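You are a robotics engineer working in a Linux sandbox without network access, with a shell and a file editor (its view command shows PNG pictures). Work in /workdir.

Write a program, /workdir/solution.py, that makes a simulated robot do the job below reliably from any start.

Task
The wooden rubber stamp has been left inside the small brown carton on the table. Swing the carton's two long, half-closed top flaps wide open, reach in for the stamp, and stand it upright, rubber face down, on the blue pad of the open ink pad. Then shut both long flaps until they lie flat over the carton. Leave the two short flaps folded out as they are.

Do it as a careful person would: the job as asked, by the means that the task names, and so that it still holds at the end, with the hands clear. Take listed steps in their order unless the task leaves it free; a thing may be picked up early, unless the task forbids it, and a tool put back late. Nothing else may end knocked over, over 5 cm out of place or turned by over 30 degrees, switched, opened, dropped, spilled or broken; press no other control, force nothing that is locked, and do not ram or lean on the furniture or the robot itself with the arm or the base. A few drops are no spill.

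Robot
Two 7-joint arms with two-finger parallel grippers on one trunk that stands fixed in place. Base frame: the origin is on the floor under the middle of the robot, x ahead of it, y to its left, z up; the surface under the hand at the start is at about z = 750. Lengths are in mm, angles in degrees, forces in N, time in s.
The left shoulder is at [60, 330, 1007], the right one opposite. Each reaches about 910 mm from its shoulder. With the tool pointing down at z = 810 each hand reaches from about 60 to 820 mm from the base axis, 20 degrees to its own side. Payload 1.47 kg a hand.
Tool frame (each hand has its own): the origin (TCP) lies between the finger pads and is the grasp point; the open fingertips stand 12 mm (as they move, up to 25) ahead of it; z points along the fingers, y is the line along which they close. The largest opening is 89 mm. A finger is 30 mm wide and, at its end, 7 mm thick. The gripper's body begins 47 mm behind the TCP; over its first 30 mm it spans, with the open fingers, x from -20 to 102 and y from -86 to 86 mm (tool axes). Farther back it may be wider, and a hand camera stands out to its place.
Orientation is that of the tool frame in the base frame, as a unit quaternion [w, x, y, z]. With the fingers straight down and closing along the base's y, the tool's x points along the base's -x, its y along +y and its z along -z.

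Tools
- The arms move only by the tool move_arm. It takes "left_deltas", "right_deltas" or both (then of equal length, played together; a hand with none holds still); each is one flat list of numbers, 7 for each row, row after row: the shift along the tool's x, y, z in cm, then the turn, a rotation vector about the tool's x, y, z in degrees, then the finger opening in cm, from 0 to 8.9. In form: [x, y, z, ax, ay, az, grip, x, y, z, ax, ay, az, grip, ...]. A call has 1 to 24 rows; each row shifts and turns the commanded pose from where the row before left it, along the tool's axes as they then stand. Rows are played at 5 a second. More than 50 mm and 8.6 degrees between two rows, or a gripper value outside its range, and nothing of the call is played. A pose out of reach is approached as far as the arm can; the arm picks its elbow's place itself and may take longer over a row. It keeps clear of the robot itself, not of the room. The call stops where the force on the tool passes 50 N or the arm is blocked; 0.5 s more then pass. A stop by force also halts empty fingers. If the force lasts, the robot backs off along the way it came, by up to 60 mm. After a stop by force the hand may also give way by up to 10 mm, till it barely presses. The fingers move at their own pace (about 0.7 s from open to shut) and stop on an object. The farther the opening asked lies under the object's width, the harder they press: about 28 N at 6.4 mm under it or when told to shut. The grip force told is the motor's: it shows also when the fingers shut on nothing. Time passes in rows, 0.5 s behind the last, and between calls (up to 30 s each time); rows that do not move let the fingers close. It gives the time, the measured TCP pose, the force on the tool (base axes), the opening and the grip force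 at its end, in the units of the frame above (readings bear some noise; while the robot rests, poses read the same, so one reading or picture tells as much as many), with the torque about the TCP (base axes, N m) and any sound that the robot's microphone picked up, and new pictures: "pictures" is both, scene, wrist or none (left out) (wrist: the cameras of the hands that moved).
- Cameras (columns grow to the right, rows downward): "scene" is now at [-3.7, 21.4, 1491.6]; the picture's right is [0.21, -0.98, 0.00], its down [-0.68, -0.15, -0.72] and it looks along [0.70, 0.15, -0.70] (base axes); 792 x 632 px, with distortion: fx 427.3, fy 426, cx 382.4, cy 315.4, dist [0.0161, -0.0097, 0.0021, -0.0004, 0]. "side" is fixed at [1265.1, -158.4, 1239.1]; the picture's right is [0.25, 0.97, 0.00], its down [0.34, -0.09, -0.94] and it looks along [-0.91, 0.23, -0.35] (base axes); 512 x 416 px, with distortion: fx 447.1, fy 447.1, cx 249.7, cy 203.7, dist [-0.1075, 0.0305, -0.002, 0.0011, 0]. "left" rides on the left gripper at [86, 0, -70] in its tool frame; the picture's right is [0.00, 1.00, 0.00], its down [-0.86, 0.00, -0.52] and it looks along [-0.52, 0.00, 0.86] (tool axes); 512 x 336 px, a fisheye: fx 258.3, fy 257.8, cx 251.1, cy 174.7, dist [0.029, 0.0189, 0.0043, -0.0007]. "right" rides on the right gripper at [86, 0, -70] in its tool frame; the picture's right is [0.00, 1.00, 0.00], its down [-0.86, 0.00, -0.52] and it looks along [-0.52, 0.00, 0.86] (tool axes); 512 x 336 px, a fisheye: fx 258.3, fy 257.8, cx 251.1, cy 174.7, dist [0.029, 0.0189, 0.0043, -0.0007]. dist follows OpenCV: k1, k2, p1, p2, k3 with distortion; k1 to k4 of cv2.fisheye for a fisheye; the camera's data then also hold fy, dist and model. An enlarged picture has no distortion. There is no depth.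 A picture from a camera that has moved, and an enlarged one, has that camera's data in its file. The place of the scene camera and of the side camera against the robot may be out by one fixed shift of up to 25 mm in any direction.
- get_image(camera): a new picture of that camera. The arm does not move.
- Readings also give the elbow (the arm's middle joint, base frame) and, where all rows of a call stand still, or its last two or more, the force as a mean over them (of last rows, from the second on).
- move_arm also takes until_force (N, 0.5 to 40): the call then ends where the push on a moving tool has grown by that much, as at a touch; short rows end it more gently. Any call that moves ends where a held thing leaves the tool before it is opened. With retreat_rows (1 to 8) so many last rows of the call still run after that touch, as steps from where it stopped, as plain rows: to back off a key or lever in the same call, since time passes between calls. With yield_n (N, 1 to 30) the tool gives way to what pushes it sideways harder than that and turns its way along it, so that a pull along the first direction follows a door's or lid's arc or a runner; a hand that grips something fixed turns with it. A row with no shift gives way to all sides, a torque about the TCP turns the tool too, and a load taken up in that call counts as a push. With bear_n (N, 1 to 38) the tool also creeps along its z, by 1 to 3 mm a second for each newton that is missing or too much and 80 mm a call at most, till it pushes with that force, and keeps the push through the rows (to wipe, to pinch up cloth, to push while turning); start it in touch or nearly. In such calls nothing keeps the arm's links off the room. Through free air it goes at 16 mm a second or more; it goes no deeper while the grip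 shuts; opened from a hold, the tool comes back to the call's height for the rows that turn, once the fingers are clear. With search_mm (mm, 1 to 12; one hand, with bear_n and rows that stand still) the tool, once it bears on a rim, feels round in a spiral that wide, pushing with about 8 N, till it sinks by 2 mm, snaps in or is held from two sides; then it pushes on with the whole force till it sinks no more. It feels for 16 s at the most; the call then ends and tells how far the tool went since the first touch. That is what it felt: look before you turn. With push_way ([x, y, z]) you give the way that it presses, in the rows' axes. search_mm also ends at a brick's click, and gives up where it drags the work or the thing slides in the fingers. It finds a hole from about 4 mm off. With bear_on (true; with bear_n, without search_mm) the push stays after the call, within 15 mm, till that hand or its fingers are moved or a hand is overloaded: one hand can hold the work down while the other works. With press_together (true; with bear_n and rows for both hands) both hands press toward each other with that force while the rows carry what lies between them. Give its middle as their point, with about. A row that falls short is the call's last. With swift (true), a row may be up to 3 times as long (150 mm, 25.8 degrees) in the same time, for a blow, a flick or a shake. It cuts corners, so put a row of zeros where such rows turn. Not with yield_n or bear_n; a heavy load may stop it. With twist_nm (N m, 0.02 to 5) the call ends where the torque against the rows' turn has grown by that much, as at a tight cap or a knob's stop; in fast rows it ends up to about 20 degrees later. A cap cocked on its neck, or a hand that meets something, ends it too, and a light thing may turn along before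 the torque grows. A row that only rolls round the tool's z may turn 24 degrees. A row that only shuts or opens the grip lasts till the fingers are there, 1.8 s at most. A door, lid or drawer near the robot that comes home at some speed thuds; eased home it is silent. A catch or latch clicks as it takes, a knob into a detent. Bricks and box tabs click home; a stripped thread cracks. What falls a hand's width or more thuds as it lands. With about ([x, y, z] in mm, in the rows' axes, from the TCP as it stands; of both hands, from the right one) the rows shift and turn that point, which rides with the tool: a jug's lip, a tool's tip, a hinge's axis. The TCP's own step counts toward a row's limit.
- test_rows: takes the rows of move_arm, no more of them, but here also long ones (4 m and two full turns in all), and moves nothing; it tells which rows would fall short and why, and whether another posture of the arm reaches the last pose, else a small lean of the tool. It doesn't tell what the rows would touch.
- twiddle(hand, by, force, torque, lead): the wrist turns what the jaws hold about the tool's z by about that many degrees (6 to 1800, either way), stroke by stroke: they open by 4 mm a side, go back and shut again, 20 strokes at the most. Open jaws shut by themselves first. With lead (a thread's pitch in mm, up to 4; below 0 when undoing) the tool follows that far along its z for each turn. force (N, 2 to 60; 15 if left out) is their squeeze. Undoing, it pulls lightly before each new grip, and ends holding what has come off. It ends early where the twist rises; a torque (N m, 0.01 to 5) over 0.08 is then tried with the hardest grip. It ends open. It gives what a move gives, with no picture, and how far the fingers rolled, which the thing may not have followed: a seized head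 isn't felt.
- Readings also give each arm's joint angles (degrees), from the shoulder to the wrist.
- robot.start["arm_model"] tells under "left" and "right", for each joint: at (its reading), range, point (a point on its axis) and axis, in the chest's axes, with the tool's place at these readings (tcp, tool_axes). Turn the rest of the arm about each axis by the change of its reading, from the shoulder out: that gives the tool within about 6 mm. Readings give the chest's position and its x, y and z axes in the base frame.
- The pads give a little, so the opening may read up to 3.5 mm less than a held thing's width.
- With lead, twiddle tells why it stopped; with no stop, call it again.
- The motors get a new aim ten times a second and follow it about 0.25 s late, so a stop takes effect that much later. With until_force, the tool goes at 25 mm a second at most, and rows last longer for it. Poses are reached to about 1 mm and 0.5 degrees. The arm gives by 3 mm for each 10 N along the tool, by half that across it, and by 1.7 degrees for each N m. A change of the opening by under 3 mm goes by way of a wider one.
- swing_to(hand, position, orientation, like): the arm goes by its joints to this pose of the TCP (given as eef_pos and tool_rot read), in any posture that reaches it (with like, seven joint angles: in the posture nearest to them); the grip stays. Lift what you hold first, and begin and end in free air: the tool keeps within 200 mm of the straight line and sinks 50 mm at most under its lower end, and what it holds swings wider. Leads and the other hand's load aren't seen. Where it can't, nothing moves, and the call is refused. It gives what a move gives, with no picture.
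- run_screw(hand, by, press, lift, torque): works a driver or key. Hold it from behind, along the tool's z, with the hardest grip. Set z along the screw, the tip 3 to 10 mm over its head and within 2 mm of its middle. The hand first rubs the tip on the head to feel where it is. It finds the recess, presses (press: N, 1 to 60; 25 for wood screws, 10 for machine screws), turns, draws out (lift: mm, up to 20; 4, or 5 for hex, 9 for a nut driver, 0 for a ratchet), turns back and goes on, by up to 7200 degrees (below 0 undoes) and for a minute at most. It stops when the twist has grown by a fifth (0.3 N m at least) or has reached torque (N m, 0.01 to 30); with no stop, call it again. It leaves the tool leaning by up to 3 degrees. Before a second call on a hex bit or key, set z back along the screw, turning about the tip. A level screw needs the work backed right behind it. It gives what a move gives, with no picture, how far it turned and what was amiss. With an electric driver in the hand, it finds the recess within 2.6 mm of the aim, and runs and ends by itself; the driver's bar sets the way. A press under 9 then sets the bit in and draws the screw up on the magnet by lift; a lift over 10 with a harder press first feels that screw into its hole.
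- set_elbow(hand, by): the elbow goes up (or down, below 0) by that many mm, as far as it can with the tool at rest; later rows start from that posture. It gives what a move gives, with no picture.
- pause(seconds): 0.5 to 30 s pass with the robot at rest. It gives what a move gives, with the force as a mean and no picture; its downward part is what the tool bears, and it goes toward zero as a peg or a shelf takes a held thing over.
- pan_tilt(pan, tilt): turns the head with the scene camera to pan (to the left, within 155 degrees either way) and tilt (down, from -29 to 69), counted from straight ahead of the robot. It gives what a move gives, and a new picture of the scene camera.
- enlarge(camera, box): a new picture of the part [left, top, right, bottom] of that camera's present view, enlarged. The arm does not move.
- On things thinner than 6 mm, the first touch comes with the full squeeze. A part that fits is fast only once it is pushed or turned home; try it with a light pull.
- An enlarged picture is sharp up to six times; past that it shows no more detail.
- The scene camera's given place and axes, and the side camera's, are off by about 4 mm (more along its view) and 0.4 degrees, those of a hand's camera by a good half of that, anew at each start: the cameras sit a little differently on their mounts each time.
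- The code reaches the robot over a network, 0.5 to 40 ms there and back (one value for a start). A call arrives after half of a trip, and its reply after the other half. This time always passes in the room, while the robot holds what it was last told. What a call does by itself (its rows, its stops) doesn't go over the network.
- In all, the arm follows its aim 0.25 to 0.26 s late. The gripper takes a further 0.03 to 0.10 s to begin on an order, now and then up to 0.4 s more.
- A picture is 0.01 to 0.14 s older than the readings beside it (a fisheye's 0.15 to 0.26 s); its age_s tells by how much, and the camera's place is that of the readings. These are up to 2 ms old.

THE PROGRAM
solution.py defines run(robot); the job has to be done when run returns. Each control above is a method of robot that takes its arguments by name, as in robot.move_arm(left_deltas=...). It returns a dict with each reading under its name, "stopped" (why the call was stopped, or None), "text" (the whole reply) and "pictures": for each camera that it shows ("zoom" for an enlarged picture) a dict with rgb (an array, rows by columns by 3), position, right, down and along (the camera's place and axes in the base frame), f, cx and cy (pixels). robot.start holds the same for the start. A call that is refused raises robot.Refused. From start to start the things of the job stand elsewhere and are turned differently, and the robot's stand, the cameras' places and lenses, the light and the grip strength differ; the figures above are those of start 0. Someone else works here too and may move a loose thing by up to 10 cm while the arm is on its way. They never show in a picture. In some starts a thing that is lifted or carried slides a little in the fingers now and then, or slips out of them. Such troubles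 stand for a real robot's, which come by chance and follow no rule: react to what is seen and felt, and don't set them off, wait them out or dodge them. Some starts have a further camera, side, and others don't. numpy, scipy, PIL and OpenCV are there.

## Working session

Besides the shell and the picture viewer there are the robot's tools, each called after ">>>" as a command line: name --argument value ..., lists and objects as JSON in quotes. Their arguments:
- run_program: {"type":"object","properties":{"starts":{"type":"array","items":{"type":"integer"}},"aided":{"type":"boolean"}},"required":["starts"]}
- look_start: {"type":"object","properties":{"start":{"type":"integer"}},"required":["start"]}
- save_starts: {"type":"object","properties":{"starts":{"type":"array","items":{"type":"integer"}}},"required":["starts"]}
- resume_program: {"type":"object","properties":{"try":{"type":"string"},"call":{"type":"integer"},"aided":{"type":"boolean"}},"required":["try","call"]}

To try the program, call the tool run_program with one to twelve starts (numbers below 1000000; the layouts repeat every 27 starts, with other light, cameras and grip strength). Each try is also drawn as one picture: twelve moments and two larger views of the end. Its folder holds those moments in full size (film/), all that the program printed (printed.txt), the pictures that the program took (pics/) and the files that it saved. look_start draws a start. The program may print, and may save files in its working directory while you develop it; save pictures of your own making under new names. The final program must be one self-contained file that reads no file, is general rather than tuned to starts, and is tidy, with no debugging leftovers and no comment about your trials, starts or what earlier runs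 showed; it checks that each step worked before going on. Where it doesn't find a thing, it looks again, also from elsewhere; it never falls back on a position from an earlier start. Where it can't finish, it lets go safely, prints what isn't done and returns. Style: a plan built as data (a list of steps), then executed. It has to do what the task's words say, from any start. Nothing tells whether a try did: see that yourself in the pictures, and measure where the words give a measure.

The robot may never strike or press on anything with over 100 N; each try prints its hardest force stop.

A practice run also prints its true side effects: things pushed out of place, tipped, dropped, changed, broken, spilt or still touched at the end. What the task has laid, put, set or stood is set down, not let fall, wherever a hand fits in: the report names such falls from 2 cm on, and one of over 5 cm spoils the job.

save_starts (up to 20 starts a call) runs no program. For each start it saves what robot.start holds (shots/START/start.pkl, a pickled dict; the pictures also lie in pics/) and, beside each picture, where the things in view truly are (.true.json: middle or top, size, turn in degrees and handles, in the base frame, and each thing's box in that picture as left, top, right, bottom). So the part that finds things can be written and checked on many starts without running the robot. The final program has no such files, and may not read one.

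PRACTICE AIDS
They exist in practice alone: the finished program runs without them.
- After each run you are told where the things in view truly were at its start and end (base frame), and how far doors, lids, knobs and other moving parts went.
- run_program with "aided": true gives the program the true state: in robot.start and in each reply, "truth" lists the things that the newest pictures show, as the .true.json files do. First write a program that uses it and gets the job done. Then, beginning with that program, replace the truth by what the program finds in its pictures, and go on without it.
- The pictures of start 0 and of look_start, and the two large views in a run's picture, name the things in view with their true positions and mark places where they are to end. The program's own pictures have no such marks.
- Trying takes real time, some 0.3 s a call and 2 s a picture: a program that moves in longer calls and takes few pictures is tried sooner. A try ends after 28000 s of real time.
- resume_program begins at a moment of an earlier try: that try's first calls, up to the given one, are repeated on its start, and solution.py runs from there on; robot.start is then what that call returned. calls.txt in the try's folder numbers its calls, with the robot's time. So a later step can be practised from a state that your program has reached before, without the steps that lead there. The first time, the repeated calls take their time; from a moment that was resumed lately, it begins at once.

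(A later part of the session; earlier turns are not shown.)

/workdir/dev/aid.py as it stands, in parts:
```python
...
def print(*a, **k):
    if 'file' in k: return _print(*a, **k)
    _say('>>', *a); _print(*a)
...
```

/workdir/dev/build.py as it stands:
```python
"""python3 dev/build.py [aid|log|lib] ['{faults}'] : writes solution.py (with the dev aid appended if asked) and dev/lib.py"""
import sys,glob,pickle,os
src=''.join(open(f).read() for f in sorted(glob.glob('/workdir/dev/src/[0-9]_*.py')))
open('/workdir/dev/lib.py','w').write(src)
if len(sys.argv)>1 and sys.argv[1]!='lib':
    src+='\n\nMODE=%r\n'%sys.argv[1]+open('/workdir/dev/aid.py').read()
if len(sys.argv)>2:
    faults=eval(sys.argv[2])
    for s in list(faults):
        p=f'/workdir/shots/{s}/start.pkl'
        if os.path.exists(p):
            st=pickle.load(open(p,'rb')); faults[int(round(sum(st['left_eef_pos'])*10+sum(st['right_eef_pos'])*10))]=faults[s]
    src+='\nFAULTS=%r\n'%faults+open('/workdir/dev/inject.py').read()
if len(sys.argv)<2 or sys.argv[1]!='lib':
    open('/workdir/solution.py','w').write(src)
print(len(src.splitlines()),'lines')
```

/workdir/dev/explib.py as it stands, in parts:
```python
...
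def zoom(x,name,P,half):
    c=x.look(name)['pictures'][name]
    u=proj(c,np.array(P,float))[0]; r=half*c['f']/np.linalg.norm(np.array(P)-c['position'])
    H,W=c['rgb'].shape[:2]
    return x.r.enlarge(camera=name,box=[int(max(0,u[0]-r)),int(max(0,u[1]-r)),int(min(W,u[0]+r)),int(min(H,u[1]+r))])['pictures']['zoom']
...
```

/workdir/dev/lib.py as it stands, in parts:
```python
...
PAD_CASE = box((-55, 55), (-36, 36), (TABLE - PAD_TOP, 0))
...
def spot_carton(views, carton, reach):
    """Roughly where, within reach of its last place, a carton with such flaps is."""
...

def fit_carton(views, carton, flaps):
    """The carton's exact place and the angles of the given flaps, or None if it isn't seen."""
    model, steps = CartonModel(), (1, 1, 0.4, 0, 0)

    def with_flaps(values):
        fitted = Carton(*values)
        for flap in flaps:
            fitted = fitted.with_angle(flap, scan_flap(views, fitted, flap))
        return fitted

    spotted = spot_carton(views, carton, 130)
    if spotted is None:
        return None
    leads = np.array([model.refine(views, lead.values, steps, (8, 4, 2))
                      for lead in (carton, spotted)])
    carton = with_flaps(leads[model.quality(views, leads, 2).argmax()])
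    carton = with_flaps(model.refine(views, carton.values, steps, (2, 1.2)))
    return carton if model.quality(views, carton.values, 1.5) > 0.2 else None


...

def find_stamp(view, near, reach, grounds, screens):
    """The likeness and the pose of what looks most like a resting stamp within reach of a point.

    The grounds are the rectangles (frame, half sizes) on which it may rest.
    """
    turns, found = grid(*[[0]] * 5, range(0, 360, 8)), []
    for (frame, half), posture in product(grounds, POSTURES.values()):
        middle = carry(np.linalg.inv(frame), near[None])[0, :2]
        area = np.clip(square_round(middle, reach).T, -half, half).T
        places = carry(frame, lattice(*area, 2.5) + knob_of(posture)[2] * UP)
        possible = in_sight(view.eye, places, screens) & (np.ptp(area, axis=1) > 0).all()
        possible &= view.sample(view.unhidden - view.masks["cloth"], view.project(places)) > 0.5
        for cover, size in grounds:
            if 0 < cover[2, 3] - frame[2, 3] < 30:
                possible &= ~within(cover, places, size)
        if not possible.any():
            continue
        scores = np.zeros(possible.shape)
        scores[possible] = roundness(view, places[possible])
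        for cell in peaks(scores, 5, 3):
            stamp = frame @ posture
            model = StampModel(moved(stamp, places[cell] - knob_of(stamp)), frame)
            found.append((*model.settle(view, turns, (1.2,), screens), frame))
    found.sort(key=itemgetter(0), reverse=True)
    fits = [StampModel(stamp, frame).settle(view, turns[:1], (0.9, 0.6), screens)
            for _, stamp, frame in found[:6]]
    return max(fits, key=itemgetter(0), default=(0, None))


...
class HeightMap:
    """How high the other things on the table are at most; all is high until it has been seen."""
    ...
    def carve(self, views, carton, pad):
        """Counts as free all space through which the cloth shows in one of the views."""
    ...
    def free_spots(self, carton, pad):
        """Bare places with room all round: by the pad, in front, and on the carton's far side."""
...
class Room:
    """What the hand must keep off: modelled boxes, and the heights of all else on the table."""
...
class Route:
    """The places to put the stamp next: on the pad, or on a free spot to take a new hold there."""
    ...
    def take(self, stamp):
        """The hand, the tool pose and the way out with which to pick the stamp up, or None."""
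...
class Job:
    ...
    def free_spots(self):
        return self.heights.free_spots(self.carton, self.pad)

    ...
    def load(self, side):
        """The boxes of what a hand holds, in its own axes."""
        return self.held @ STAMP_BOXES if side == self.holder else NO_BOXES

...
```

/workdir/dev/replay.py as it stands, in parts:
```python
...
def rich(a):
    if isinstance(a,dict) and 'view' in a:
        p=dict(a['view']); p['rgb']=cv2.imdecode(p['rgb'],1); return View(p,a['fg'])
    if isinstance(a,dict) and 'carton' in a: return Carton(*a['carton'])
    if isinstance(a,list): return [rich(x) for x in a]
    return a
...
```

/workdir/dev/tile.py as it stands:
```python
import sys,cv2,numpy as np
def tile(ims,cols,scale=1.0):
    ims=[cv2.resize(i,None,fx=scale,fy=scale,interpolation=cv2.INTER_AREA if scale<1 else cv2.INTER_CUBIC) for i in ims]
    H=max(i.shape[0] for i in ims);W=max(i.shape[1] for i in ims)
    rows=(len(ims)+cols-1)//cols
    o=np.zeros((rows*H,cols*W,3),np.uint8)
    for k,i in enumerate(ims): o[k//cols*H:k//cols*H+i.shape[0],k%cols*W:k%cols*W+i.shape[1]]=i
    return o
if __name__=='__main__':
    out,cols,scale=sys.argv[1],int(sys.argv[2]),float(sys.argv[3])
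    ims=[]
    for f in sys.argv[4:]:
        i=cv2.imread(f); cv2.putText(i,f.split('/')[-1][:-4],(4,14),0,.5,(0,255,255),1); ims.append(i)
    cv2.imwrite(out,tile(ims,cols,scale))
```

>>> run_program --starts '[575709,269638,701334,88136,130889,950938,169257,649772,105333,900597,382613,69065]'

```text
start 575709: the simulator could not run this start; take another

start 269638: the simulator could not run this start; take another

start 701334: the program ran to its end; ended at 416 s after 179 calls; force stops 0; side effects: none; picture: runs/024_start701334/film.png
truly, at the start (base frame, mm): small carton front flap middle [600.0, -99.0, 911.0], turned to 42.0 degrees (shut 0.0, open 170.0); small carton back flap middle [600.0, 19.0, 911.0], turned to 42.0 degrees (shut 0.0, open 170.0); rubber stamp middle [600.0, -40.0, 790.0], turned -90.0 degrees; ink pad top [742.0, 135.0, 764.0], turned 62.0 degrees; small carton left flap middle [435.0, -40.0, 880.0], turned to 170.0 degrees (shut 0.0, open 170.0); small carton middle [600.0, -40.0, 815.0], turned 0.0 degrees; wire nippers middle [370.0, 285.0, 754.0], turned -94.0 degrees; blue nipper grip middle [404.0, 280.0, 754.0], turned to 22.0 degrees (shut 22.0, open 0.0)
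truly, at the end (base frame, mm): small carton front flap middle [600.0, -85.0, 882.0], turned to -0.0 degrees (shut 0.0, open 170.0); small carton back flap middle [600.0, 7.0, 882.0], turned to -0.0 degrees (shut 0.0, open 170.0); rubber stamp middle [740.0, 134.0, 800.0], turned -119.0 degrees; ink pad top [742.0, 134.0, 764.0], turned 62.0 degrees; small carton right flap middle [764.0, -39.0, 880.0], turned to 170.0 degrees (shut 0.0, open 170.0); small carton left flap middle [435.0, -38.0, 880.0], turned to 170.0 degrees (shut 0.0, open 170.0); ink pad middle [710.0, 151.0, 758.0], turned 62.0 degrees; small carton middle [600.0, -39.0, 815.0], turned 0.0 degrees; wire nippers middle [657.0, -305.0, 754.0], turned 180.0 degrees; red nipper grip middle [654.0, -339.0, 754.0], turned to 22.0 degrees (shut 22.0, open 0.0); duster middle [768.0, 403.0, 754.0]; top pink notebook cover middle [675.0, -439.0, 783.0], turned to -0.0 degrees (shut 0.0, open 178.0); notebook middle [665.0, -441.0, 780.0], turned -90.0 degrees; notebook middle [666.0, -443.0, 773.0], turned -89.0 degrees; scrap tub middle [1040.0, 100.0, 779.0], turned -90.0 degrees; notebook middle [666.0, -442.0, 766.0], turned -90.0 degrees
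truly, parts that move: small carton front flap turns from 0 (shut) to 170 (open) degrees: 42 at the start, -0 to 165.6 on the way, -0 at the end; small carton back flap turns from 0 (shut) to 170 (open) degrees: 42 at the start, -0 to 167.6 on the way, -0 at the end; small carton left flap turns from 0 (shut) to 170 (open) degrees: 170 at the start, 170 to 170 on the way, 170 at the end; blue nipper grip turns from 22 (shut) to 0 (open) degrees: 22 at the start, 22 to 22 on the way, 22 at the end; top blue notebook cover turns from 0 (shut) to 178 (open) degrees: -0 at the start, -0 to -0 on the way, -0 at the end; small carton right flap turns from 0 (shut) to 170 (open) degrees: 170 at the start, 170 to 170 on the way, 170 at the end; red nipper grip turns from 22 (shut) to 0 (open) degrees: 22 at the start, 22 to 22 on the way, 22 at the end; top pink notebook cover turns from 0 (shut) to 178 (open) degrees: -0 at the start, -0 to -0 on the way, -0 at the end
Done.

start 88136: the simulator could not run this start; take another

start 130889: the program ran to its end; ended at 323 s after 150 calls; force stops 0; side effects: none; picture: runs/024_start130889/film.png
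truly, at the start (base frame, mm): small carton front flap middle [600.0, -199.0, 911.0], turned to 42.0 degrees (shut 0.0, open 170.0); small carton back flap middle [600.0, -81.0, 911.0], turned to 42.0 degrees (shut 0.0, open 170.0); rubber stamp middle [600.0, -140.0, 790.0], turned -90.0 degrees; ink pad top [773.0, 171.0, 764.0], turned 149.0 degrees; small carton left flap middle [435.0, -140.0, 880.0], turned to 170.0 degrees (shut 0.0, open 170.0); top blue notebook cover middle [406.0, 413.0, 912.0], turned to -0.0 degrees (shut 0.0, open 178.0); notebook middle [406.0, 411.0, 909.0], turned -86.0 degrees; notebook middle [403.0, 407.0, 903.0], turned -87.0 degrees; notebook middle [398.0, 405.0, 896.0], turned -86.0 degrees; notebook middle [401.0, 400.0, 890.0], turned -86.0 degrees; wire nippers middle [370.0, 185.0, 754.0], turned -94.0 degrees; notebook middle [401.0, 398.0, 883.0], turned -85.0 degrees; blue nipper grip middle [404.0, 180.0, 754.0], turned to 22.0 degrees (shut 22.0, open 0.0); notebook middle [402.0, 395.0, 877.0], turned -85.0 degrees; notebook middle [403.0, 394.0, 870.0], turned -86.0 degrees; notebook middle [401.0, 390.0, 864.0], turned -86.0 degrees
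truly, at the end (base frame, mm): small carton front flap middle [600.0, -185.0, 882.0], turned to -0.0 degrees (shut 0.0, open 170.0); small carton back flap middle [600.0, -93.0, 882.0], turned to -0.0 degrees (shut 0.0, open 170.0); rubber stamp middle [772.0, 166.0, 800.0], turned -32.0 degrees; ink pad top [773.0, 171.0, 764.0], turned 150.0 degrees; small carton left flap middle [435.0, -139.0, 880.0], turned to 170.0 degrees (shut 0.0, open 170.0); ink pad middle [755.0, 140.0, 758.0], turned 150.0 degrees; duster middle [768.0, 303.0, 754.0]; small carton middle [600.0, -139.0, 815.0], turned 0.0 degrees; small carton right flap middle [765.0, -140.0, 880.0], turned to 170.0 degrees (shut 0.0, open 170.0); notebook middle [674.0, 523.0, 948.0], turned -93.0 degrees; wire nippers middle [657.0, -405.0, 754.0], turned 180.0 degrees; top purple notebook cover middle [674.0, 525.0, 951.0], turned to -0.0 degrees (shut 0.0, open 178.0); notebook middle [675.0, 524.0, 935.0], turned -91.0 degrees; notebook middle [677.0, 523.0, 922.0], turned -93.0 degrees; notebook middle [673.0, 520.0, 909.0], turned -91.0 degrees; notebook middle [674.0, 533.0, 942.0], turned 87.0 degrees
truly, parts that move: small carton front flap turns from 0 (shut) to 170 (open) degrees: 42 at the start, -0 to 168.3 on the way, -0 at the end; small carton back flap turns from 0 (shut) to 170 (open) degrees: 42 at the start, -0 to 166.6 on the way, -0 at the end; small carton left flap turns from 0 (shut) to 170 (open) degrees: 170 at the start, 170 to 170 on the way, 170 at the end; top blue notebook cover turns from 0 (shut) to 178 (open) degrees: -0 at the start, -0 to -0 on the way, -0 at the end; blue nipper grip turns from 22 (shut) to 0 (open) degrees: 22 at the start, 22 to 22 on the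 way, 22 at the end; small carton right flap turns from 0 (shut) to 170 (open) degrees: 170 at the start, 170 to 170 on the way, 170 at the end; red nipper grip turns from 22 (shut) to 0 (open) degrees: 22 at the start, 22 to 22 on the way, 22 at the end; top pink notebook cover turns from 0 (shut) to 178 (open) degrees: -0 at the start, -0 to -0 on the way, -0 at the end
stand the stamp on the ink pad: the hand fell short of its aim
Done.

start 950938: the program ran to its end; ended at 274 s after 158 calls; force stops 0; side effects: none; picture: runs/024_start950938/film.png
truly, at the start (base frame, mm): small carton front flap middle [600.0, -149.0, 911.0], turned to 42.0 degrees (shut 0.0, open 170.0); small carton back flap middle [600.0, -31.0, 911.0], turned to 42.0 degrees (shut 0.0, open 170.0); rubber stamp middle [600.0, -90.0, 790.0], turned -90.0 degrees; ink pad top [424.0, 100.0, 764.0], turned -93.0 degrees; small carton left flap middle [435.0, -90.0, 880.0], turned to 170.0 degrees (shut 0.0, open 170.0); ink pad middle [460.0, 98.0, 758.0], turned -93.0 degrees; wire nippers middle [370.0, 235.0, 754.0], turned -94.0 degrees; blue nipper grip middle [404.0, 230.0, 754.0], turned to 22.0 degrees (shut 22.0, open 0.0); top blue notebook cover middle [406.0, 463.0, 912.0], turned to -0.0 degrees (shut 0.0, open 178.0); notebook middle [406.0, 461.0, 909.0], turned -86.0 degrees; notebook middle [403.0, 457.0, 903.0], turned -87.0 degrees; notebook middle [398.0, 455.0, 896.0], turned -86.0 degrees; notebook middle [401.0, 450.0, 890.0], turned -86.0 degrees; notebook middle [401.0, 448.0, 883.0], turned -85.0 degrees; notebook middle [402.0, 445.0, 877.0], turned -85.0 degrees; wire offcut middle [338.0, 295.0, 754.0], turned -80.0 degrees
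truly, at the end (base frame, mm): small carton front flap middle [599.0, -135.0, 882.0], turned to -0.0 degrees (shut 0.0, open 170.0); small carton back flap middle [599.0, -43.0, 882.0], turned to -0.0 degrees (shut 0.0, open 170.0); rubber stamp middle [429.0, 99.0, 800.0], turned -90.0 degrees; ink pad top [424.0, 100.0, 764.0], turned -93.0 degrees; small carton left flap middle [435.0, -88.0, 880.0], turned to 170.0 degrees (shut 0.0, open 170.0); ink pad middle [460.0, 98.0, 758.0], turned -93.0 degrees; wire nippers middle [370.0, 235.0, 754.0], turned -94.0 degrees; blue nipper grip middle [404.0, 230.0, 754.0], turned to 22.0 degrees (shut 22.0, open 0.0); wire offcut middle [338.0, 295.0, 754.0], turned -80.0 degrees; small carton middle [599.0, -89.0, 815.0], turned 0.0 degrees; wire offcut middle [340.0, 322.0, 754.0], turned -70.0 degrees; small carton right flap middle [764.0, -89.0, 880.0], turned to 170.0 degrees (shut 0.0, open 170.0); notebook middle [401.0, 450.0, 890.0], turned -86.0 degrees; notebook middle [402.0, 445.0, 877.0], turned -85.0 degrees; notebook middle [401.0, 448.0, 883.0], turned -85.0 degrees; notebook middle [403.0, 457.0, 903.0], turned -87.0 degrees
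truly, parts that move: small carton front flap turns from 0 (shut) to 170 (open) degrees: 42 at the start, -0 to 165.1 on the way, -0 at the end; small carton back flap turns from 0 (shut) to 170 (open) degrees: 42 at the start, -0 to 166.2 on the way, -0 at the end; small carton left flap turns from 0 (shut) to 170 (open) degrees: 170 at the start, 170 to 170 on the way, 170 at the end; blue nipper grip turns from 22 (shut) to 0 (open) degrees: 22 at the start, 22 to 22 on the way, 22 at the end; top blue notebook cover turns from 0 (shut) to 178 (open) degrees: -0 at the start, -0 to -0 on the way, -0 at the end; small carton right flap turns from 0 (shut) to 170 (open) degrees: 170 at the start, 170 to 170 on the way, 170 at the end; red nipper grip turns from 22 (shut) to 0 (open) degrees: 22 at the start, 22 to 22 on the way, 22 at the end; top pink notebook cover turns from 0 (shut) to 178 (open) degrees: -0 at the start, -0 to -0 on the way, -0 at the end
Done.

start 169257: the simulator could not run this start; take another

start 649772: the simulator could not run this start; take another

start 105333: the program ran to its end; ended at 266 s after 148 calls; force stops 0; side effects: none; picture: runs/024_start105333/film.png
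truly, at the start (base frame, mm): small carton front flap middle [650.0, -149.0, 911.0], turned to 42.0 degrees (shut 0.0, open 170.0); small carton back flap middle [650.0, -31.0, 911.0], turned to 42.0 degrees (shut 0.0, open 170.0); rubber stamp middle [650.0, -90.0, 790.0], turned -90.0 degrees; ink pad top [682.0, 198.0, 764.0], turned 1.0 degrees; small carton left flap middle [485.0, -90.0, 880.0], turned to 170.0 degrees (shut 0.0, open 170.0); top blue notebook cover middle [456.0, 463.0, 912.0], turned to -0.0 degrees (shut 0.0, open 178.0); small carton middle [650.0, -90.0, 815.0], turned 0.0 degrees; notebook middle [456.0, 461.0, 909.0], turned -86.0 degrees; notebook middle [453.0, 457.0, 903.0], turned -87.0 degrees; notebook middle [448.0, 455.0, 896.0], turned -86.0 degrees; notebook middle [451.0, 450.0, 890.0], turned -86.0 degrees; notebook middle [451.0, 448.0, 883.0], turned -85.0 degrees; notebook middle [452.0, 445.0, 877.0], turned -85.0 degrees; wire nippers middle [420.0, 235.0, 754.0], turned -94.0 degrees; notebook middle [453.0, 444.0, 870.0], turned -86.0 degrees; notebook middle [451.0, 440.0, 864.0], turned -86.0 degrees
truly, at the end (base frame, mm): small carton front flap middle [650.0, -136.0, 882.0], turned to -0.0 degrees (shut 0.0, open 170.0); small carton back flap middle [650.0, -44.0, 882.0], turned to -0.0 degrees (shut 0.0, open 170.0); rubber stamp middle [678.0, 197.0, 800.0], turned -179.0 degrees; ink pad top [682.0, 198.0, 764.0], turned 1.0 degrees; small carton left flap middle [485.0, -90.0, 880.0], turned to 170.0 degrees (shut 0.0, open 170.0); ink pad middle [681.0, 234.0, 758.0], turned 1.0 degrees; notebook middle [456.0, 461.0, 909.0], turned -86.0 degrees; top blue notebook cover middle [456.0, 463.0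, 912.0], turned to -0.0 degrees (shut 0.0, open 178.0); notebook middle [453.0, 457.0, 903.0], turned -87.0 degrees; blue nipper grip middle [454.0, 230.0, 754.0], turned to 22.0 degrees (shut 22.0, open 0.0); small carton middle [650.0, -90.0, 815.0], turned 0.0 degrees; notebook middle [451.0, 450.0, 890.0], turned -86.0 degrees; notebook middle [451.0, 448.0, 883.0], turned -85.0 degrees; notebook middle [448.0, 455.0, 896.0], turned -86.0 degrees; notebook middle [452.0, 445.0, 877.0], turned -85.0 degrees; notebook middle [453.0, 444.0, 870.0], turned -86.0 degrees
truly, parts that move: small carton front flap turns from 0 (shut) to 170 (open) degrees: 42 at the start, -0 to 165.9 on the way, -0 at the end; small carton back flap turns from 0 (shut) to 170 (open) degrees: 42 at the start, -0 to 166.2 on the way, -0 at the end; small carton left flap turns from 0 (shut) to 170 (open) degrees: 170 at the start, 170 to 170 on the way, 170 at the end; top blue notebook cover turns from 0 (shut) to 178 (open) degrees: -0 at the start, -0 to -0 on the way, -0 at the end; small carton right flap turns from 0 (shut) to 170 (open) degrees: 170 at the start, 170 to 170 on the way, 170 at the end; blue nipper grip turns from 22 (shut) to 0 (open) degrees: 22 at the start, 22 to 22 on the way, 22 at the end; red nipper grip turns from 22 (shut) to 0 (open) degrees: 22 at the start, 22 to 22 on the way, 22 at the end; top pink notebook cover turns from 0 (shut) to 178 (open) degrees: -0 at the start, -0 to -0 on the way, -0 at the end
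Done.

start 900597: the program ran to its end; ended at 258 s after 148 calls; force stops 0; side effects: none; picture: runs/024_start900597/film.png
truly, at the start (base frame, mm): small carton front flap middle [650.0, -99.0, 911.0], turned to 42.0 degrees (shut 0.0, open 170.0); small carton back flap middle [650.0, 19.0, 911.0], turned to 42.0 degrees (shut 0.0, open 170.0); rubber stamp middle [650.0, -40.0, 790.0], turned -90.0 degrees; ink pad top [581.0, 238.0, 764.0], turned -161.0 degrees; small carton left flap middle [485.0, -40.0, 880.0], turned to 170.0 degrees (shut 0.0, open 170.0); wire nippers middle [420.0, 285.0, 754.0], turned -94.0 degrees; blue nipper grip middle [454.0, 280.0, 754.0], turned to 22.0 degrees (shut 22.0, open 0.0); small carton middle [650.0, -40.0, 815.0], turned 0.0 degrees; ink pad middle [593.0, 204.0, 758.0], turned -161.0 degrees; wire offcut middle [380.0, 360.0, 754.0], turned 30.0 degrees; wire offcut middle [390.0, 372.0, 754.0], turned -70.0 degrees; wire nippers middle [707.0, -305.0, 754.0], turned 180.0 degrees
truly, at the end (base frame, mm): small carton front flap middle [650.0, -83.0, 882.0], turned to -0.0 degrees (shut 0.0, open 170.0); small carton back flap middle [650.0, 9.0, 882.0], turned to -0.0 degrees (shut 0.0, open 170.0); rubber stamp middle [585.0, 244.0, 800.0], turned -160.0 degrees; ink pad top [581.0, 238.0, 764.0], turned -161.0 degrees; small carton left flap middle [485.0, -37.0, 880.0], turned to 170.0 degrees (shut 0.0, open 170.0); ink pad middle [593.0, 204.0, 758.0], turned -161.0 degrees; blue nipper grip middle [454.0, 280.0, 754.0], turned to 22.0 degrees (shut 22.0, open 0.0); notebook middle [456.0, 511.0, 909.0], turned -86.0 degrees; top blue notebook cover middle [456.0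, 513.0, 912.0], turned to -0.0 degrees (shut 0.0, open 178.0); notebook middle [453.0, 507.0, 903.0], turned -87.0 degrees; notebook middle [451.0, 500.0, 890.0], turned -86.0 degrees; notebook middle [448.0, 505.0, 896.0], turned -86.0 degrees; notebook middle [451.0, 498.0, 883.0], turned -85.0 degrees; notebook middle [452.0, 495.0, 877.0], turned -85.0 degrees; notebook middle [453.0, 494.0, 870.0], turned -86.0 degrees; notebook middle [451.0, 490.0, 864.0], turned -86.0 degrees
truly, parts that move: small carton front flap turns from 0 (shut) to 170 (open) degrees: 42 at the start, -0 to 166.2 on the way, -0 at the end; small carton back flap turns from 0 (shut) to 170 (open) degrees: 42 at the start, -0 to 166 on the way, -0 at the end; small carton left flap turns from 0 (shut) to 170 (open) degrees: 170 at the start, 170 to 170 on the way, 170 at the end; blue nipper grip turns from 22 (shut) to 0 (open) degrees: 22 at the start, 22 to 22 on the way, 22 at the end; top blue notebook cover turns from 0 (shut) to 178 (open) degrees: -0 at the start, -0 to -0 on the way, -0 at the end; small carton right flap turns from 0 (shut) to 170 (open) degrees: 170 at the start, 170 to 170 on the way, 170 at the end; red nipper grip turns from 22 (shut) to 0 (open) degrees: 22 at the start, 22 to 22 on the way, 22 at the end; top pink notebook cover turns from 0 (shut) to 178 (open) degrees: -0 at the start, -0 to -0 on the way, -0 at the end
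Done.

start 382613: the program ran to its end; ended at 261 s after 148 calls; force stops 0; side effects: none; picture: runs/024_start382613/film.png
truly, at the start (base frame, mm): small carton front flap middle [650.0, -149.0, 911.0], turned to 42.0 degrees (shut 0.0, open 170.0); small carton back flap middle [650.0, -31.0, 911.0], turned to 42.0 degrees (shut 0.0, open 170.0); rubber stamp middle [650.0, -90.0, 790.0], turned -90.0 degrees; ink pad top [606.0, 274.0, 764.0], turned 164.0 degrees; small carton left flap middle [485.0, -90.0, 880.0], turned to 170.0 degrees (shut 0.0, open 170.0); wire nippers middle [420.0, 235.0, 754.0], turned -94.0 degrees; blue nipper grip middle [454.0, 230.0, 754.0], turned to 22.0 degrees (shut 22.0, open 0.0); top blue notebook cover middle [456.0, 463.0, 912.0], turned to -0.0 degrees (shut 0.0, open 178.0); notebook middle [456.0, 461.0, 909.0], turned -86.0 degrees; notebook middle [453.0, 457.0, 903.0], turned -87.0 degrees; small carton middle [650.0, -90.0, 815.0], turned 0.0 degrees; notebook middle [448.0, 455.0, 896.0], turned -86.0 degrees; notebook middle [451.0, 450.0, 890.0], turned -86.0 degrees; wire offcut middle [388.0, 295.0, 754.0], turned -80.0 degrees; notebook middle [451.0, 448.0, 883.0], turned -85.0 degrees
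truly, at the end (base frame, mm): small carton front flap middle [650.0, -137.0, 882.0], turned to -0.0 degrees (shut 0.0, open 170.0); small carton back flap middle [650.0, -45.0, 882.0], turned to -0.0 degrees (shut 0.0, open 170.0); rubber stamp middle [606.0, 271.0, 800.0], turned -16.0 degrees; ink pad top [606.0, 274.0, 764.0], turned 164.0 degrees; top blue notebook cover middle [456.0, 463.0, 912.0], turned to -0.0 degrees (shut 0.0, open 178.0); notebook middle [456.0, 461.0, 909.0], turned -86.0 degrees; notebook middle [453.0, 457.0, 903.0], turned -87.0 degrees; notebook middle [451.0, 450.0, 890.0], turned -86.0 degrees; notebook middle [448.0, 455.0, 896.0], turned -86.0 degrees; notebook middle [451.0, 448.0, 883.0], turned -85.0 degrees; notebook middle [452.0, 445.0, 877.0], turned -85.0 degrees; small carton left flap middle [486.0, -90.0, 880.0], turned to 170.0 degrees (shut 0.0, open 170.0); notebook middle [453.0, 444.0, 870.0], turned -86.0 degrees; notebook middle [451.0, 440.0, 864.0], turned -86.0 degrees; notebook middle [453.0, 439.0, 857.0], turned -85.0 degrees; notebook middle [450.0, 434.0, 851.0], turned -85.0 degrees
truly, parts that move: small carton front flap turns from 0 (shut) to 170 (open) degrees: 42 at the start, -0 to 165.6 on the way, -0 at the end; small carton back flap turns from 0 (shut) to 170 (open) degrees: 42 at the start, -0 to 166.4 on the way, -0 at the end; small carton left flap turns from 0 (shut) to 170 (open) degrees: 170 at the start, 170 to 170 on the way, 170 at the end; blue nipper grip turns from 22 (shut) to 0 (open) degrees: 22 at the start, 22 to 22 on the way, 22 at the end; top blue notebook cover turns from 0 (shut) to 178 (open) degrees: -0 at the start, -0 to -0 on the way, -0 at the end; small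 carton right flap turns from 0 (shut) to 170 (open) degrees: 170 at the start, 170 to 170 on the way, 170 at the end; red nipper grip turns from 22 (shut) to 0 (open) degrees: 22 at the start, 22 to 22 on the way, 22 at the end; top pink notebook cover turns from 0 (shut) to 178 (open) degrees: -0 at the start, -0 to -0 on the way, -0 at the end
Done.

start 69065: the program ran to its end; ended at 262 s after 147 calls; force stops 0; side effects: none; picture: runs/024_start69065/film.png
truly, at the start (base frame, mm): small carton front flap middle [650.0, -99.0, 911.0], turned to 42.0 degrees (shut 0.0, open 170.0); small carton back flap middle [650.0, 19.0, 911.0], turned to 42.0 degrees (shut 0.0, open 170.0); rubber stamp middle [650.0, -40.0, 790.0], turned -90.0 degrees; ink pad top [658.0, 192.0, 764.0], turned 17.0 degrees; small carton left flap middle [485.0, -40.0, 880.0], turned to 170.0 degrees (shut 0.0, open 170.0)
truly, at the end (base frame, mm): small carton front flap middle [650.0, -86.0, 882.0], turned to -0.0 degrees (shut 0.0, open 170.0); small carton back flap middle [650.0, 6.0, 882.0], turned to -0.0 degrees (shut 0.0, open 170.0); rubber stamp middle [658.0, 193.0, 800.0], turned -164.0 degrees; ink pad top [658.0, 192.0, 764.0], turned 17.0 degrees; small carton left flap middle [485.0, -40.0, 880.0], turned to 170.0 degrees (shut 0.0, open 170.0); ink pad middle [647.0, 227.0, 758.0], turned 17.0 degrees; small carton middle [650.0, -40.0, 815.0], turned 0.0 degrees; small carton right flap middle [815.0, -40.0, 880.0], turned to 170.0 degrees (shut 0.0, open 170.0); blue nipper grip middle [454.0, 280.0, 754.0], turned to 22.0 degrees (shut 22.0, open 0.0); wire nippers middle [420.0, 285.0, 754.0], turned -94.0 degrees;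 notebook middle [456.0, 511.0, 909.0], turned -86.0 degrees; top blue notebook cover middle [456.0, 513.0, 912.0], turned to -0.0 degrees (shut 0.0, open 178.0); notebook middle [453.0, 507.0, 903.0], turned -87.0 degrees; notebook middle [451.0, 500.0, 890.0], turned -86.0 degrees; notebook middle [452.0, 495.0, 877.0], turned -85.0 degrees; notebook middle [451.0, 498.0, 883.0], turned -85.0 degrees
truly, parts that move: small carton front flap turns from 0 (shut) to 170 (open) degrees: 42 at the start, -0 to 164.9 on the way, -0 at the end; small carton back flap turns from 0 (shut) to 170 (open) degrees: 42 at the start, -0 to 166.2 on the way, -0 at the end; small carton left flap turns from 0 (shut) to 170 (open) degrees: 170 at the start, 170 to 170 on the way, 170 at the end; top blue notebook cover turns from 0 (shut) to 178 (open) degrees: -0 at the start, -0 to -0 on the way, -0 at the end; small carton right flap turns from 0 (shut) to 170 (open) degrees: 170 at the start, 170 to 170 on the way, 170 at the end; blue nipper grip turns from 22 (shut) to 0 (open) degrees: 22 at the start, 22 to 22 on the way, 22 at the end; red nipper grip turns from 22 (shut) to 0 (open) degrees: 22 at the start, 22 to 22 on the way, 22 at the end; top pink notebook cover turns from 0 (shut) to 178 (open) degrees: -0 at the start, -0 to -0 on the way, -0 at the end
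Done.
```

```bash
cd /workdir/runs; ls -d 024*; for s in 575709 269638 88136 169257 649772; do ls -la 024_start$s 2>&1 | head -8; done; awk '{printf "%s:%s:%s ", $1, int($2), substr($4,1,4)}' 024_start701334/calls.txt | cut -c600-2400; echo; echo; awk '{printf "%s:%s:%s ", $1, int($2), substr($4,1,4)}' 024_start130889/calls.txt | cut -c600-1600; ls 024_start701334/pics | tr '\n' ' ' | sed 's/[0-9a-z_]*\.json//g'
```

```text
024_start105333
024_start130889
024_start169257
024_start269638
024_start382613
024_start575709
024_start649772
024_start69065
024_start701334
024_start88136
024_start900597
024_start950938
total 96
drwxr-xr-x  4 agent agent  4096 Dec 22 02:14 .
drwxr-xr-x 91 agent agent  4096 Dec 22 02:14 ..
drwxr-xr-x  2 agent agent  4096 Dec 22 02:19 .link
drwxr-xr-x  2 agent agent  4096 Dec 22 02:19 pics
-rw-r--r--  1 agent agent     0 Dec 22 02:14 printed.txt
-rw-r--r--  1 agent agent 80724 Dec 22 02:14 solution.py
total 96
drwxr-xr-x  4 agent agent  4096 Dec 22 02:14 .
drwxr-xr-x 91 agent agent  4096 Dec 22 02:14 ..
drwxr-xr-x  2 agent agent  4096 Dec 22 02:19 .link
drwxr-xr-x  2 agent agent  4096 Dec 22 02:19 pics
-rw-r--r--  1 agent agent     0 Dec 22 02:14 printed.txt
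-rw-r--r--  1 agent agent 80724 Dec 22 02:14 solution.py
total 104
drwxr-xr-x  4 agent agent  4096 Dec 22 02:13 .
drwxr-xr-x 91 agent agent  4096 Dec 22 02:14 ..
drwxr-xr-x  2 agent agent 12288 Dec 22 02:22 .link
drwxr-xr-x  2 agent agent  4096 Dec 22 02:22 pics
-rw-r--r--  1 agent agent     0 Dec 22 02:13 printed.txt
-rw-r--r--  1 agent agent 80724 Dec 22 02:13 solution.py
total 108
drwxr-xr-x  4 agent agent  4096 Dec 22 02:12 .
drwxr-xr-x 91 agent agent  4096 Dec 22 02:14 ..
drwxr-xr-x  2 agent agent 12288 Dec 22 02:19 .link
drwxr-xr-x  2 agent agent  4096 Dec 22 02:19 pics
-rw-r--r--  1 agent agent   378 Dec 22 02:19 printed.txt
-rw-r--r--  1 agent agent 80724 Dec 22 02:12 solution.py
total 104
drwxr-xr-x  4 agent agent  4096 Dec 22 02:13 .
drwxr-xr-x 91 agent agent  4096 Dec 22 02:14 ..
drwxr-xr-x  2 agent agent 12288 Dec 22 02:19 .link
drwxr-xr-x  2 agent agent  4096 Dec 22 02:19 pics
-rw-r--r--  1 agent agent     0 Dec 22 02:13 printed.txt
-rw-r--r--  1 agent agent 80724 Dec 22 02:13 solution.py
ve 57:83:test 58:85:move 59:85:enla 60:113:test 61:115:move 62:116:move 63:116:get_ 64:116:get_ 65:118:enla 66:123:move 67:123:enla 68:127:move 69:128:move 70:131:move 71:131:test 72:133:move 73:138:move 74:138:enla 75:142:move 76:144:move 77:145:move 78:148:move 79:148:test 80:151:move 81:152:move 82:156:enla 83:156:test 84:159:move 85:160:enla 86:174:test 87:177:move 88:178:enla 89:182:test 90:185:move 91:188:move 92:188:enla 93:196:move 94:197:enla 95:201:move 96:203:move 97:207:move 98:210:move 99:212:swin 100:213:test 101:217:move 102:224:move 103:225:enla 104:231:move 105:234:move 106:235:move 107:239:move 108:240:test 109:243:move 110:245:move 111:246:enla 112:254:move 113:257:swin 114:258:test 115:261:move 116:261:test 117:264:move 118:265:get_ 119:266:get_ 120:272:move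 121:273:test 122:277:move 123:279:move 124:280:test 125:284:move 126:285:get_ 127:286:get_ 128:292:move 129:301:move 130:303:move 131:303:test 132:308:move 133:310:move 134:311:test 135:315:move 136:317:move 137:318:get_ 138:319:get_ 139:324:move 140:324:test 141:327:move 142:328:test 143:330:move 144:331:get_ 145:332:get_ 146:338:move 147:343:move 148:347:move 149:349:move 150:350:test 151:353:move 152:355:move 153:356:test 154:358:move 155:359:get_ 156:360:get_ 157:365:move 158:365:test 159:368:move 160:369:test 161:371:move 162:372:get_ 163:373:get_ 164:379:move 165:384:move 166:388:move 167:390:move 168:391:test 169:393:move 170:394:test 171:397:move 172:400:move 173:400:get_ 174:402:get_ 175:405:test 176:408:move 177:408:enla 178:414:move 179:416:move 


ve 57:83:test 58:85:move 59:85:test 60:86:move 61:86:enla 62:94:test 63:96:move 64:97:move 65:97:get_ 66:97:get_ 67:99:enla 68:105:move 69:105:enla 70:108:move 71:109:move 72:112:move 73:112:test 74:115:move 75:121:move 76:121:enla 77:126:move 78:129:move 79:130:move 80:133:move 81:133:test 82:135:move 83:136:move 84:136:enla 85:139:test 86:142:move 87:142:test 88:144:move 89:144:get_ 90:144:get_ 91:149:move 92:149:test 93:153:move 94:154:move 95:154:test 96:158:move 97:158:get_ 98:158:get_ 99:163:move 100:170:move 101:201:move 102:201:test 103:206:move 104:208:move 105:209:test 106:213:move 107:216:move 108:216:get_ 109:218:get_ 110:231:move 111:232:test 112:234:move 113:235:test 114:238:move 115:238:get_ 116:239:get_ 117:246:move 118:251:move 119:254:move 120:256:move 121:257:test 122:260:move 123:262:move 124:263:test 125:266:move 126:266:get_ 127:267:get_ 128:272:move 129:273:test 130:275:move 131:276:test 132:279:move 133:279:get_ 134:280:get_ 135:286:move 136:292:move 137:295:move
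 000_left.png  000_right.png  000_scene.png  000_side.png  004_left.png  005_right.png  010_left.png  011_right.png  015_zoom.png  016_left.png  020_left.png  021_right.png  028_left.png  029_right.png  042_left.png  043_right.png  050_left.png  051_right.png  064_left.png  065_right.png  071_zoom.png  076_left.png  077_right.png  078_zoom.png  081_zoom.png  090_zoom.png  099_zoom.png  103_zoom.png  107_zoom.png  112_zoom.png  115_zoom.png  126_zoom.png  135_zoom.png  143_left.png  144_right.png  152_left.png  153_right.png  165_left.png  166_right.png  173_left.png  174_right.png  185_left.png  186_right.png  193_left.png  194_right.png  205_left.png  206_right.png  210_zoom.png 
```

```bash
cd /workdir/runs; for s in 575709 269638 88136 169257 649772; do echo "== $s"; cat 024_start$s/printed.txt; ls 024_start$s/pics | grep png | tail -3 | tr '\n' ' '; ls -lt --time-style=full-iso 024_start$s/pics | sed -n 2p | awk '{print $7}'; done; free -m; nproc; dmesg 2>/dev/null | tail -5; cat /sys/fs/cgroup/memory.max /sys/fs/cgroup/memory.peak /sys/fs/cgroup/memory.events 2>/dev/null; df -h /workdir | tail -1; du -sh /workdir/runs
```

```text
== 575709
094_zoom.png 103_zoom.png 107_zoom.png 00:00:00.000000000
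== 269638
081_zoom.png 090_zoom.png 099_zoom.png 00:00:00.000000000
== 88136
149_right.png 156_left.png 157_right.png 00:00:00.000000000
== 169257
stand the stamp on the ink pad: the ink pad has moved
stand the stamp on the ink pad: the ink pad has moved
stand the stamp on the ink pad: the ink pad has moved
stand the stamp on the ink pad: the ink pad has moved
stand the stamp on the ink pad: the ink pad has moved
stand the stamp on the ink pad: the ink pad has moved
stand the stamp on the ink pad: the ink pad has moved
145_zoom.png 150_zoom.png 155_zoom.png 00:00:00.000000000
== 649772
150_right.png 157_left.png 158_right.png 00:00:00.000000000
               total        used        free      shared  buff/cache   available
Mem:            3987         350        3577          13         284        3636
Swap:              0           0           0
2
/dev/vda        252G  4.0G   78G   5% /
2.4G	/workdir/runs
```

```bash
cd /workdir/runs/024_start169257; ls pics | grep png | tr '\n' ' '; cat pics/150_zoom.json | cut -c1-600; python3 - <<'E'
import cv2,glob,sys
sys.path.insert(0,'/workdir/dev')
from tile import tile
fs=sorted(glob.glob('pics/*zoom.png'))
fs=fs[:1]+fs[4:11]
ims=[]
for f in fs:
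    im=cv2.resize(cv2.imread(f),(400,400)); cv2.putText(im,f[5:],(4,14),0,.5,(0,255,255),1); ims.append(im)
cv2.imwrite('/workdir/dev/t.png',tile(ims,4))
E
```

```text
000_left.png 000_right.png 000_scene.png 000_side.png 004_left.png 005_right.png 010_left.png 011_right.png 015_zoom.png 016_left.png 019_left.png 020_right.png 027_left.png 028_right.png 041_left.png 042_right.png 049_left.png 050_right.png 063_left.png 064_right.png 070_zoom.png 075_left.png 076_right.png 077_zoom.png 081_zoom.png 090_zoom.png 095_zoom.png 100_zoom.png 105_zoom.png 110_zoom.png 114_zoom.png 119_zoom.png 124_zoom.png 129_zoom.png 133_zoom.png 141_zoom.png 145_zoom.png 150_zoom.png 155_zoom.png {"position": [688.9, 94.4, 966.0], "right": [-0.9971, -0.0718, 0.0258], "down": [-0.0596, 0.9443, 0.3238], "along": [-0.0476, 0.3214, -0.9458], "f": 317.2, "cx": 261.2, "cy": 181.6, "age_s": 0.201}
```

View /workdir/dev/t.png

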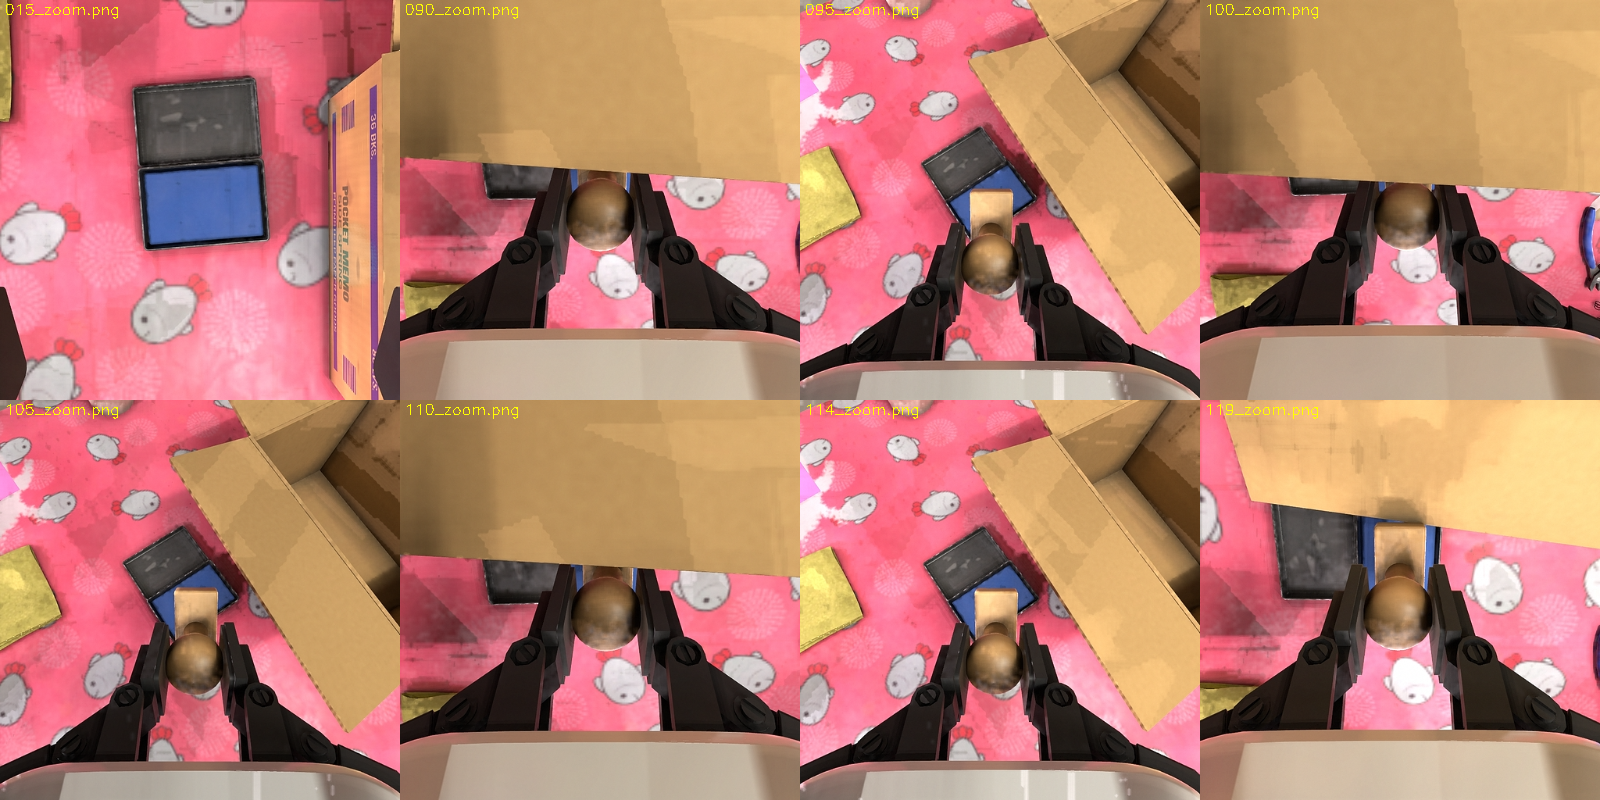

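```bash
cd /workdir/dev; export OMP_NUM_THREADS=1 OPENBLAS_NUM_THREADS=1; python3 build.py lib; cat > t_mem.py <<'E'
import tracemalloc,resource
from replay import *
print('after import',resource.getrusage(0).ru_maxrss//1024)
ev=pickle.load(open('/workdir/runs/023_start19/ev.pkl','rb'))
print('after load',resource.getrusage(0).ru_maxrss//1024)
tracemalloc.start(); done=set()
def peak(name,f):
    tracemalloc.reset_peak(); b=tracemalloc.get_traced_memory()[0]; r=f(); c,p=tracemalloc.get_traced_memory(); print(name,'peak',(p-b)>>20,'kept',(c-b)>>20); return r
for e in ev['ev']:
    if e['fn'] in done: continue
    done.add(e['fn']); a=rich(e['args'])
    r=peak(e['fn'],lambda:getattr(lib,e['fn'])(*a))
    if e['fn']=='fit_carton': carton=r; views=a[0]
    if e['fn']=='fit_pad': pad=r
    if e['fn']=='find_stamp': stamp=r[1]
peak('spot',lambda:spot_carton(views*4,carton,400))
h=HeightMap(); peak('carve',lambda:h.carve(views*3,carton,pad))
c=replace(carton,left=166,right=166); room=Room(np.concatenate([c.boxes,[pad@PAD_CASE]]),h)
r=Route(pad,h.free_spots(c,pad),room); peak('take',lambda:r.take(stamp)); peak('detours',lambda:r.detours)
print('end',resource.getrusage(0).ru_maxrss//1024)
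E
python3 t_mem.py
cat > t_disc.py <<'E'
from replay import *
out=[]
for d in sorted(glob.glob('/workdir/runs/0[12]*/ev.pkl')):
    ev=pickle.load(open(d,'rb'))['ev']
    for k,e in enumerate(ev):
        if e['fn']=='fit_carton' and len(e['args'][2])==0 and e['result'] and e['truth']:
            b=e['args'][1]['carton']; r=e['result']['carton']; t=e['truth']['carton']
            if np.hypot(*(b-t)[:2])<6: out.append((round(float(np.hypot(*(b-r)[:2])),1),round(abs(float(b[2]-r[2])),1),d.split('/')[-2],k))
print(len(out),sorted(out)[-8:],max(o[1] for o in out))
E
python3 t_disc.py
```

```text
1761 lines
after import 138
after load 138
fit_carton peak 49 kept 32
fit_pad peak 36 kept 13
find_stamp peak 76 kept 25
track_stamp peak 40 kept 17
fit_held_stamp peak 45 kept 13
spot peak 2 kept 0
carve peak 33 kept 0
take peak 10 kept 1
detours peak 13 kept 0
end 241
239 [(4.2, 0.3, '018_start0', 42), (4.3, 0.0, '020_start0', 29), (4.5, 0.5, '011_start9', 6), (4.9, 0.2, '011_start3', 6), (5.0, 0.0, '020_start4', 166), (5.0, 0.7, '022_start10', 6), (6.1, 0.3, '011_start15', 6), (38.0, 0.3, '017_start2', 28)] 1.0
```

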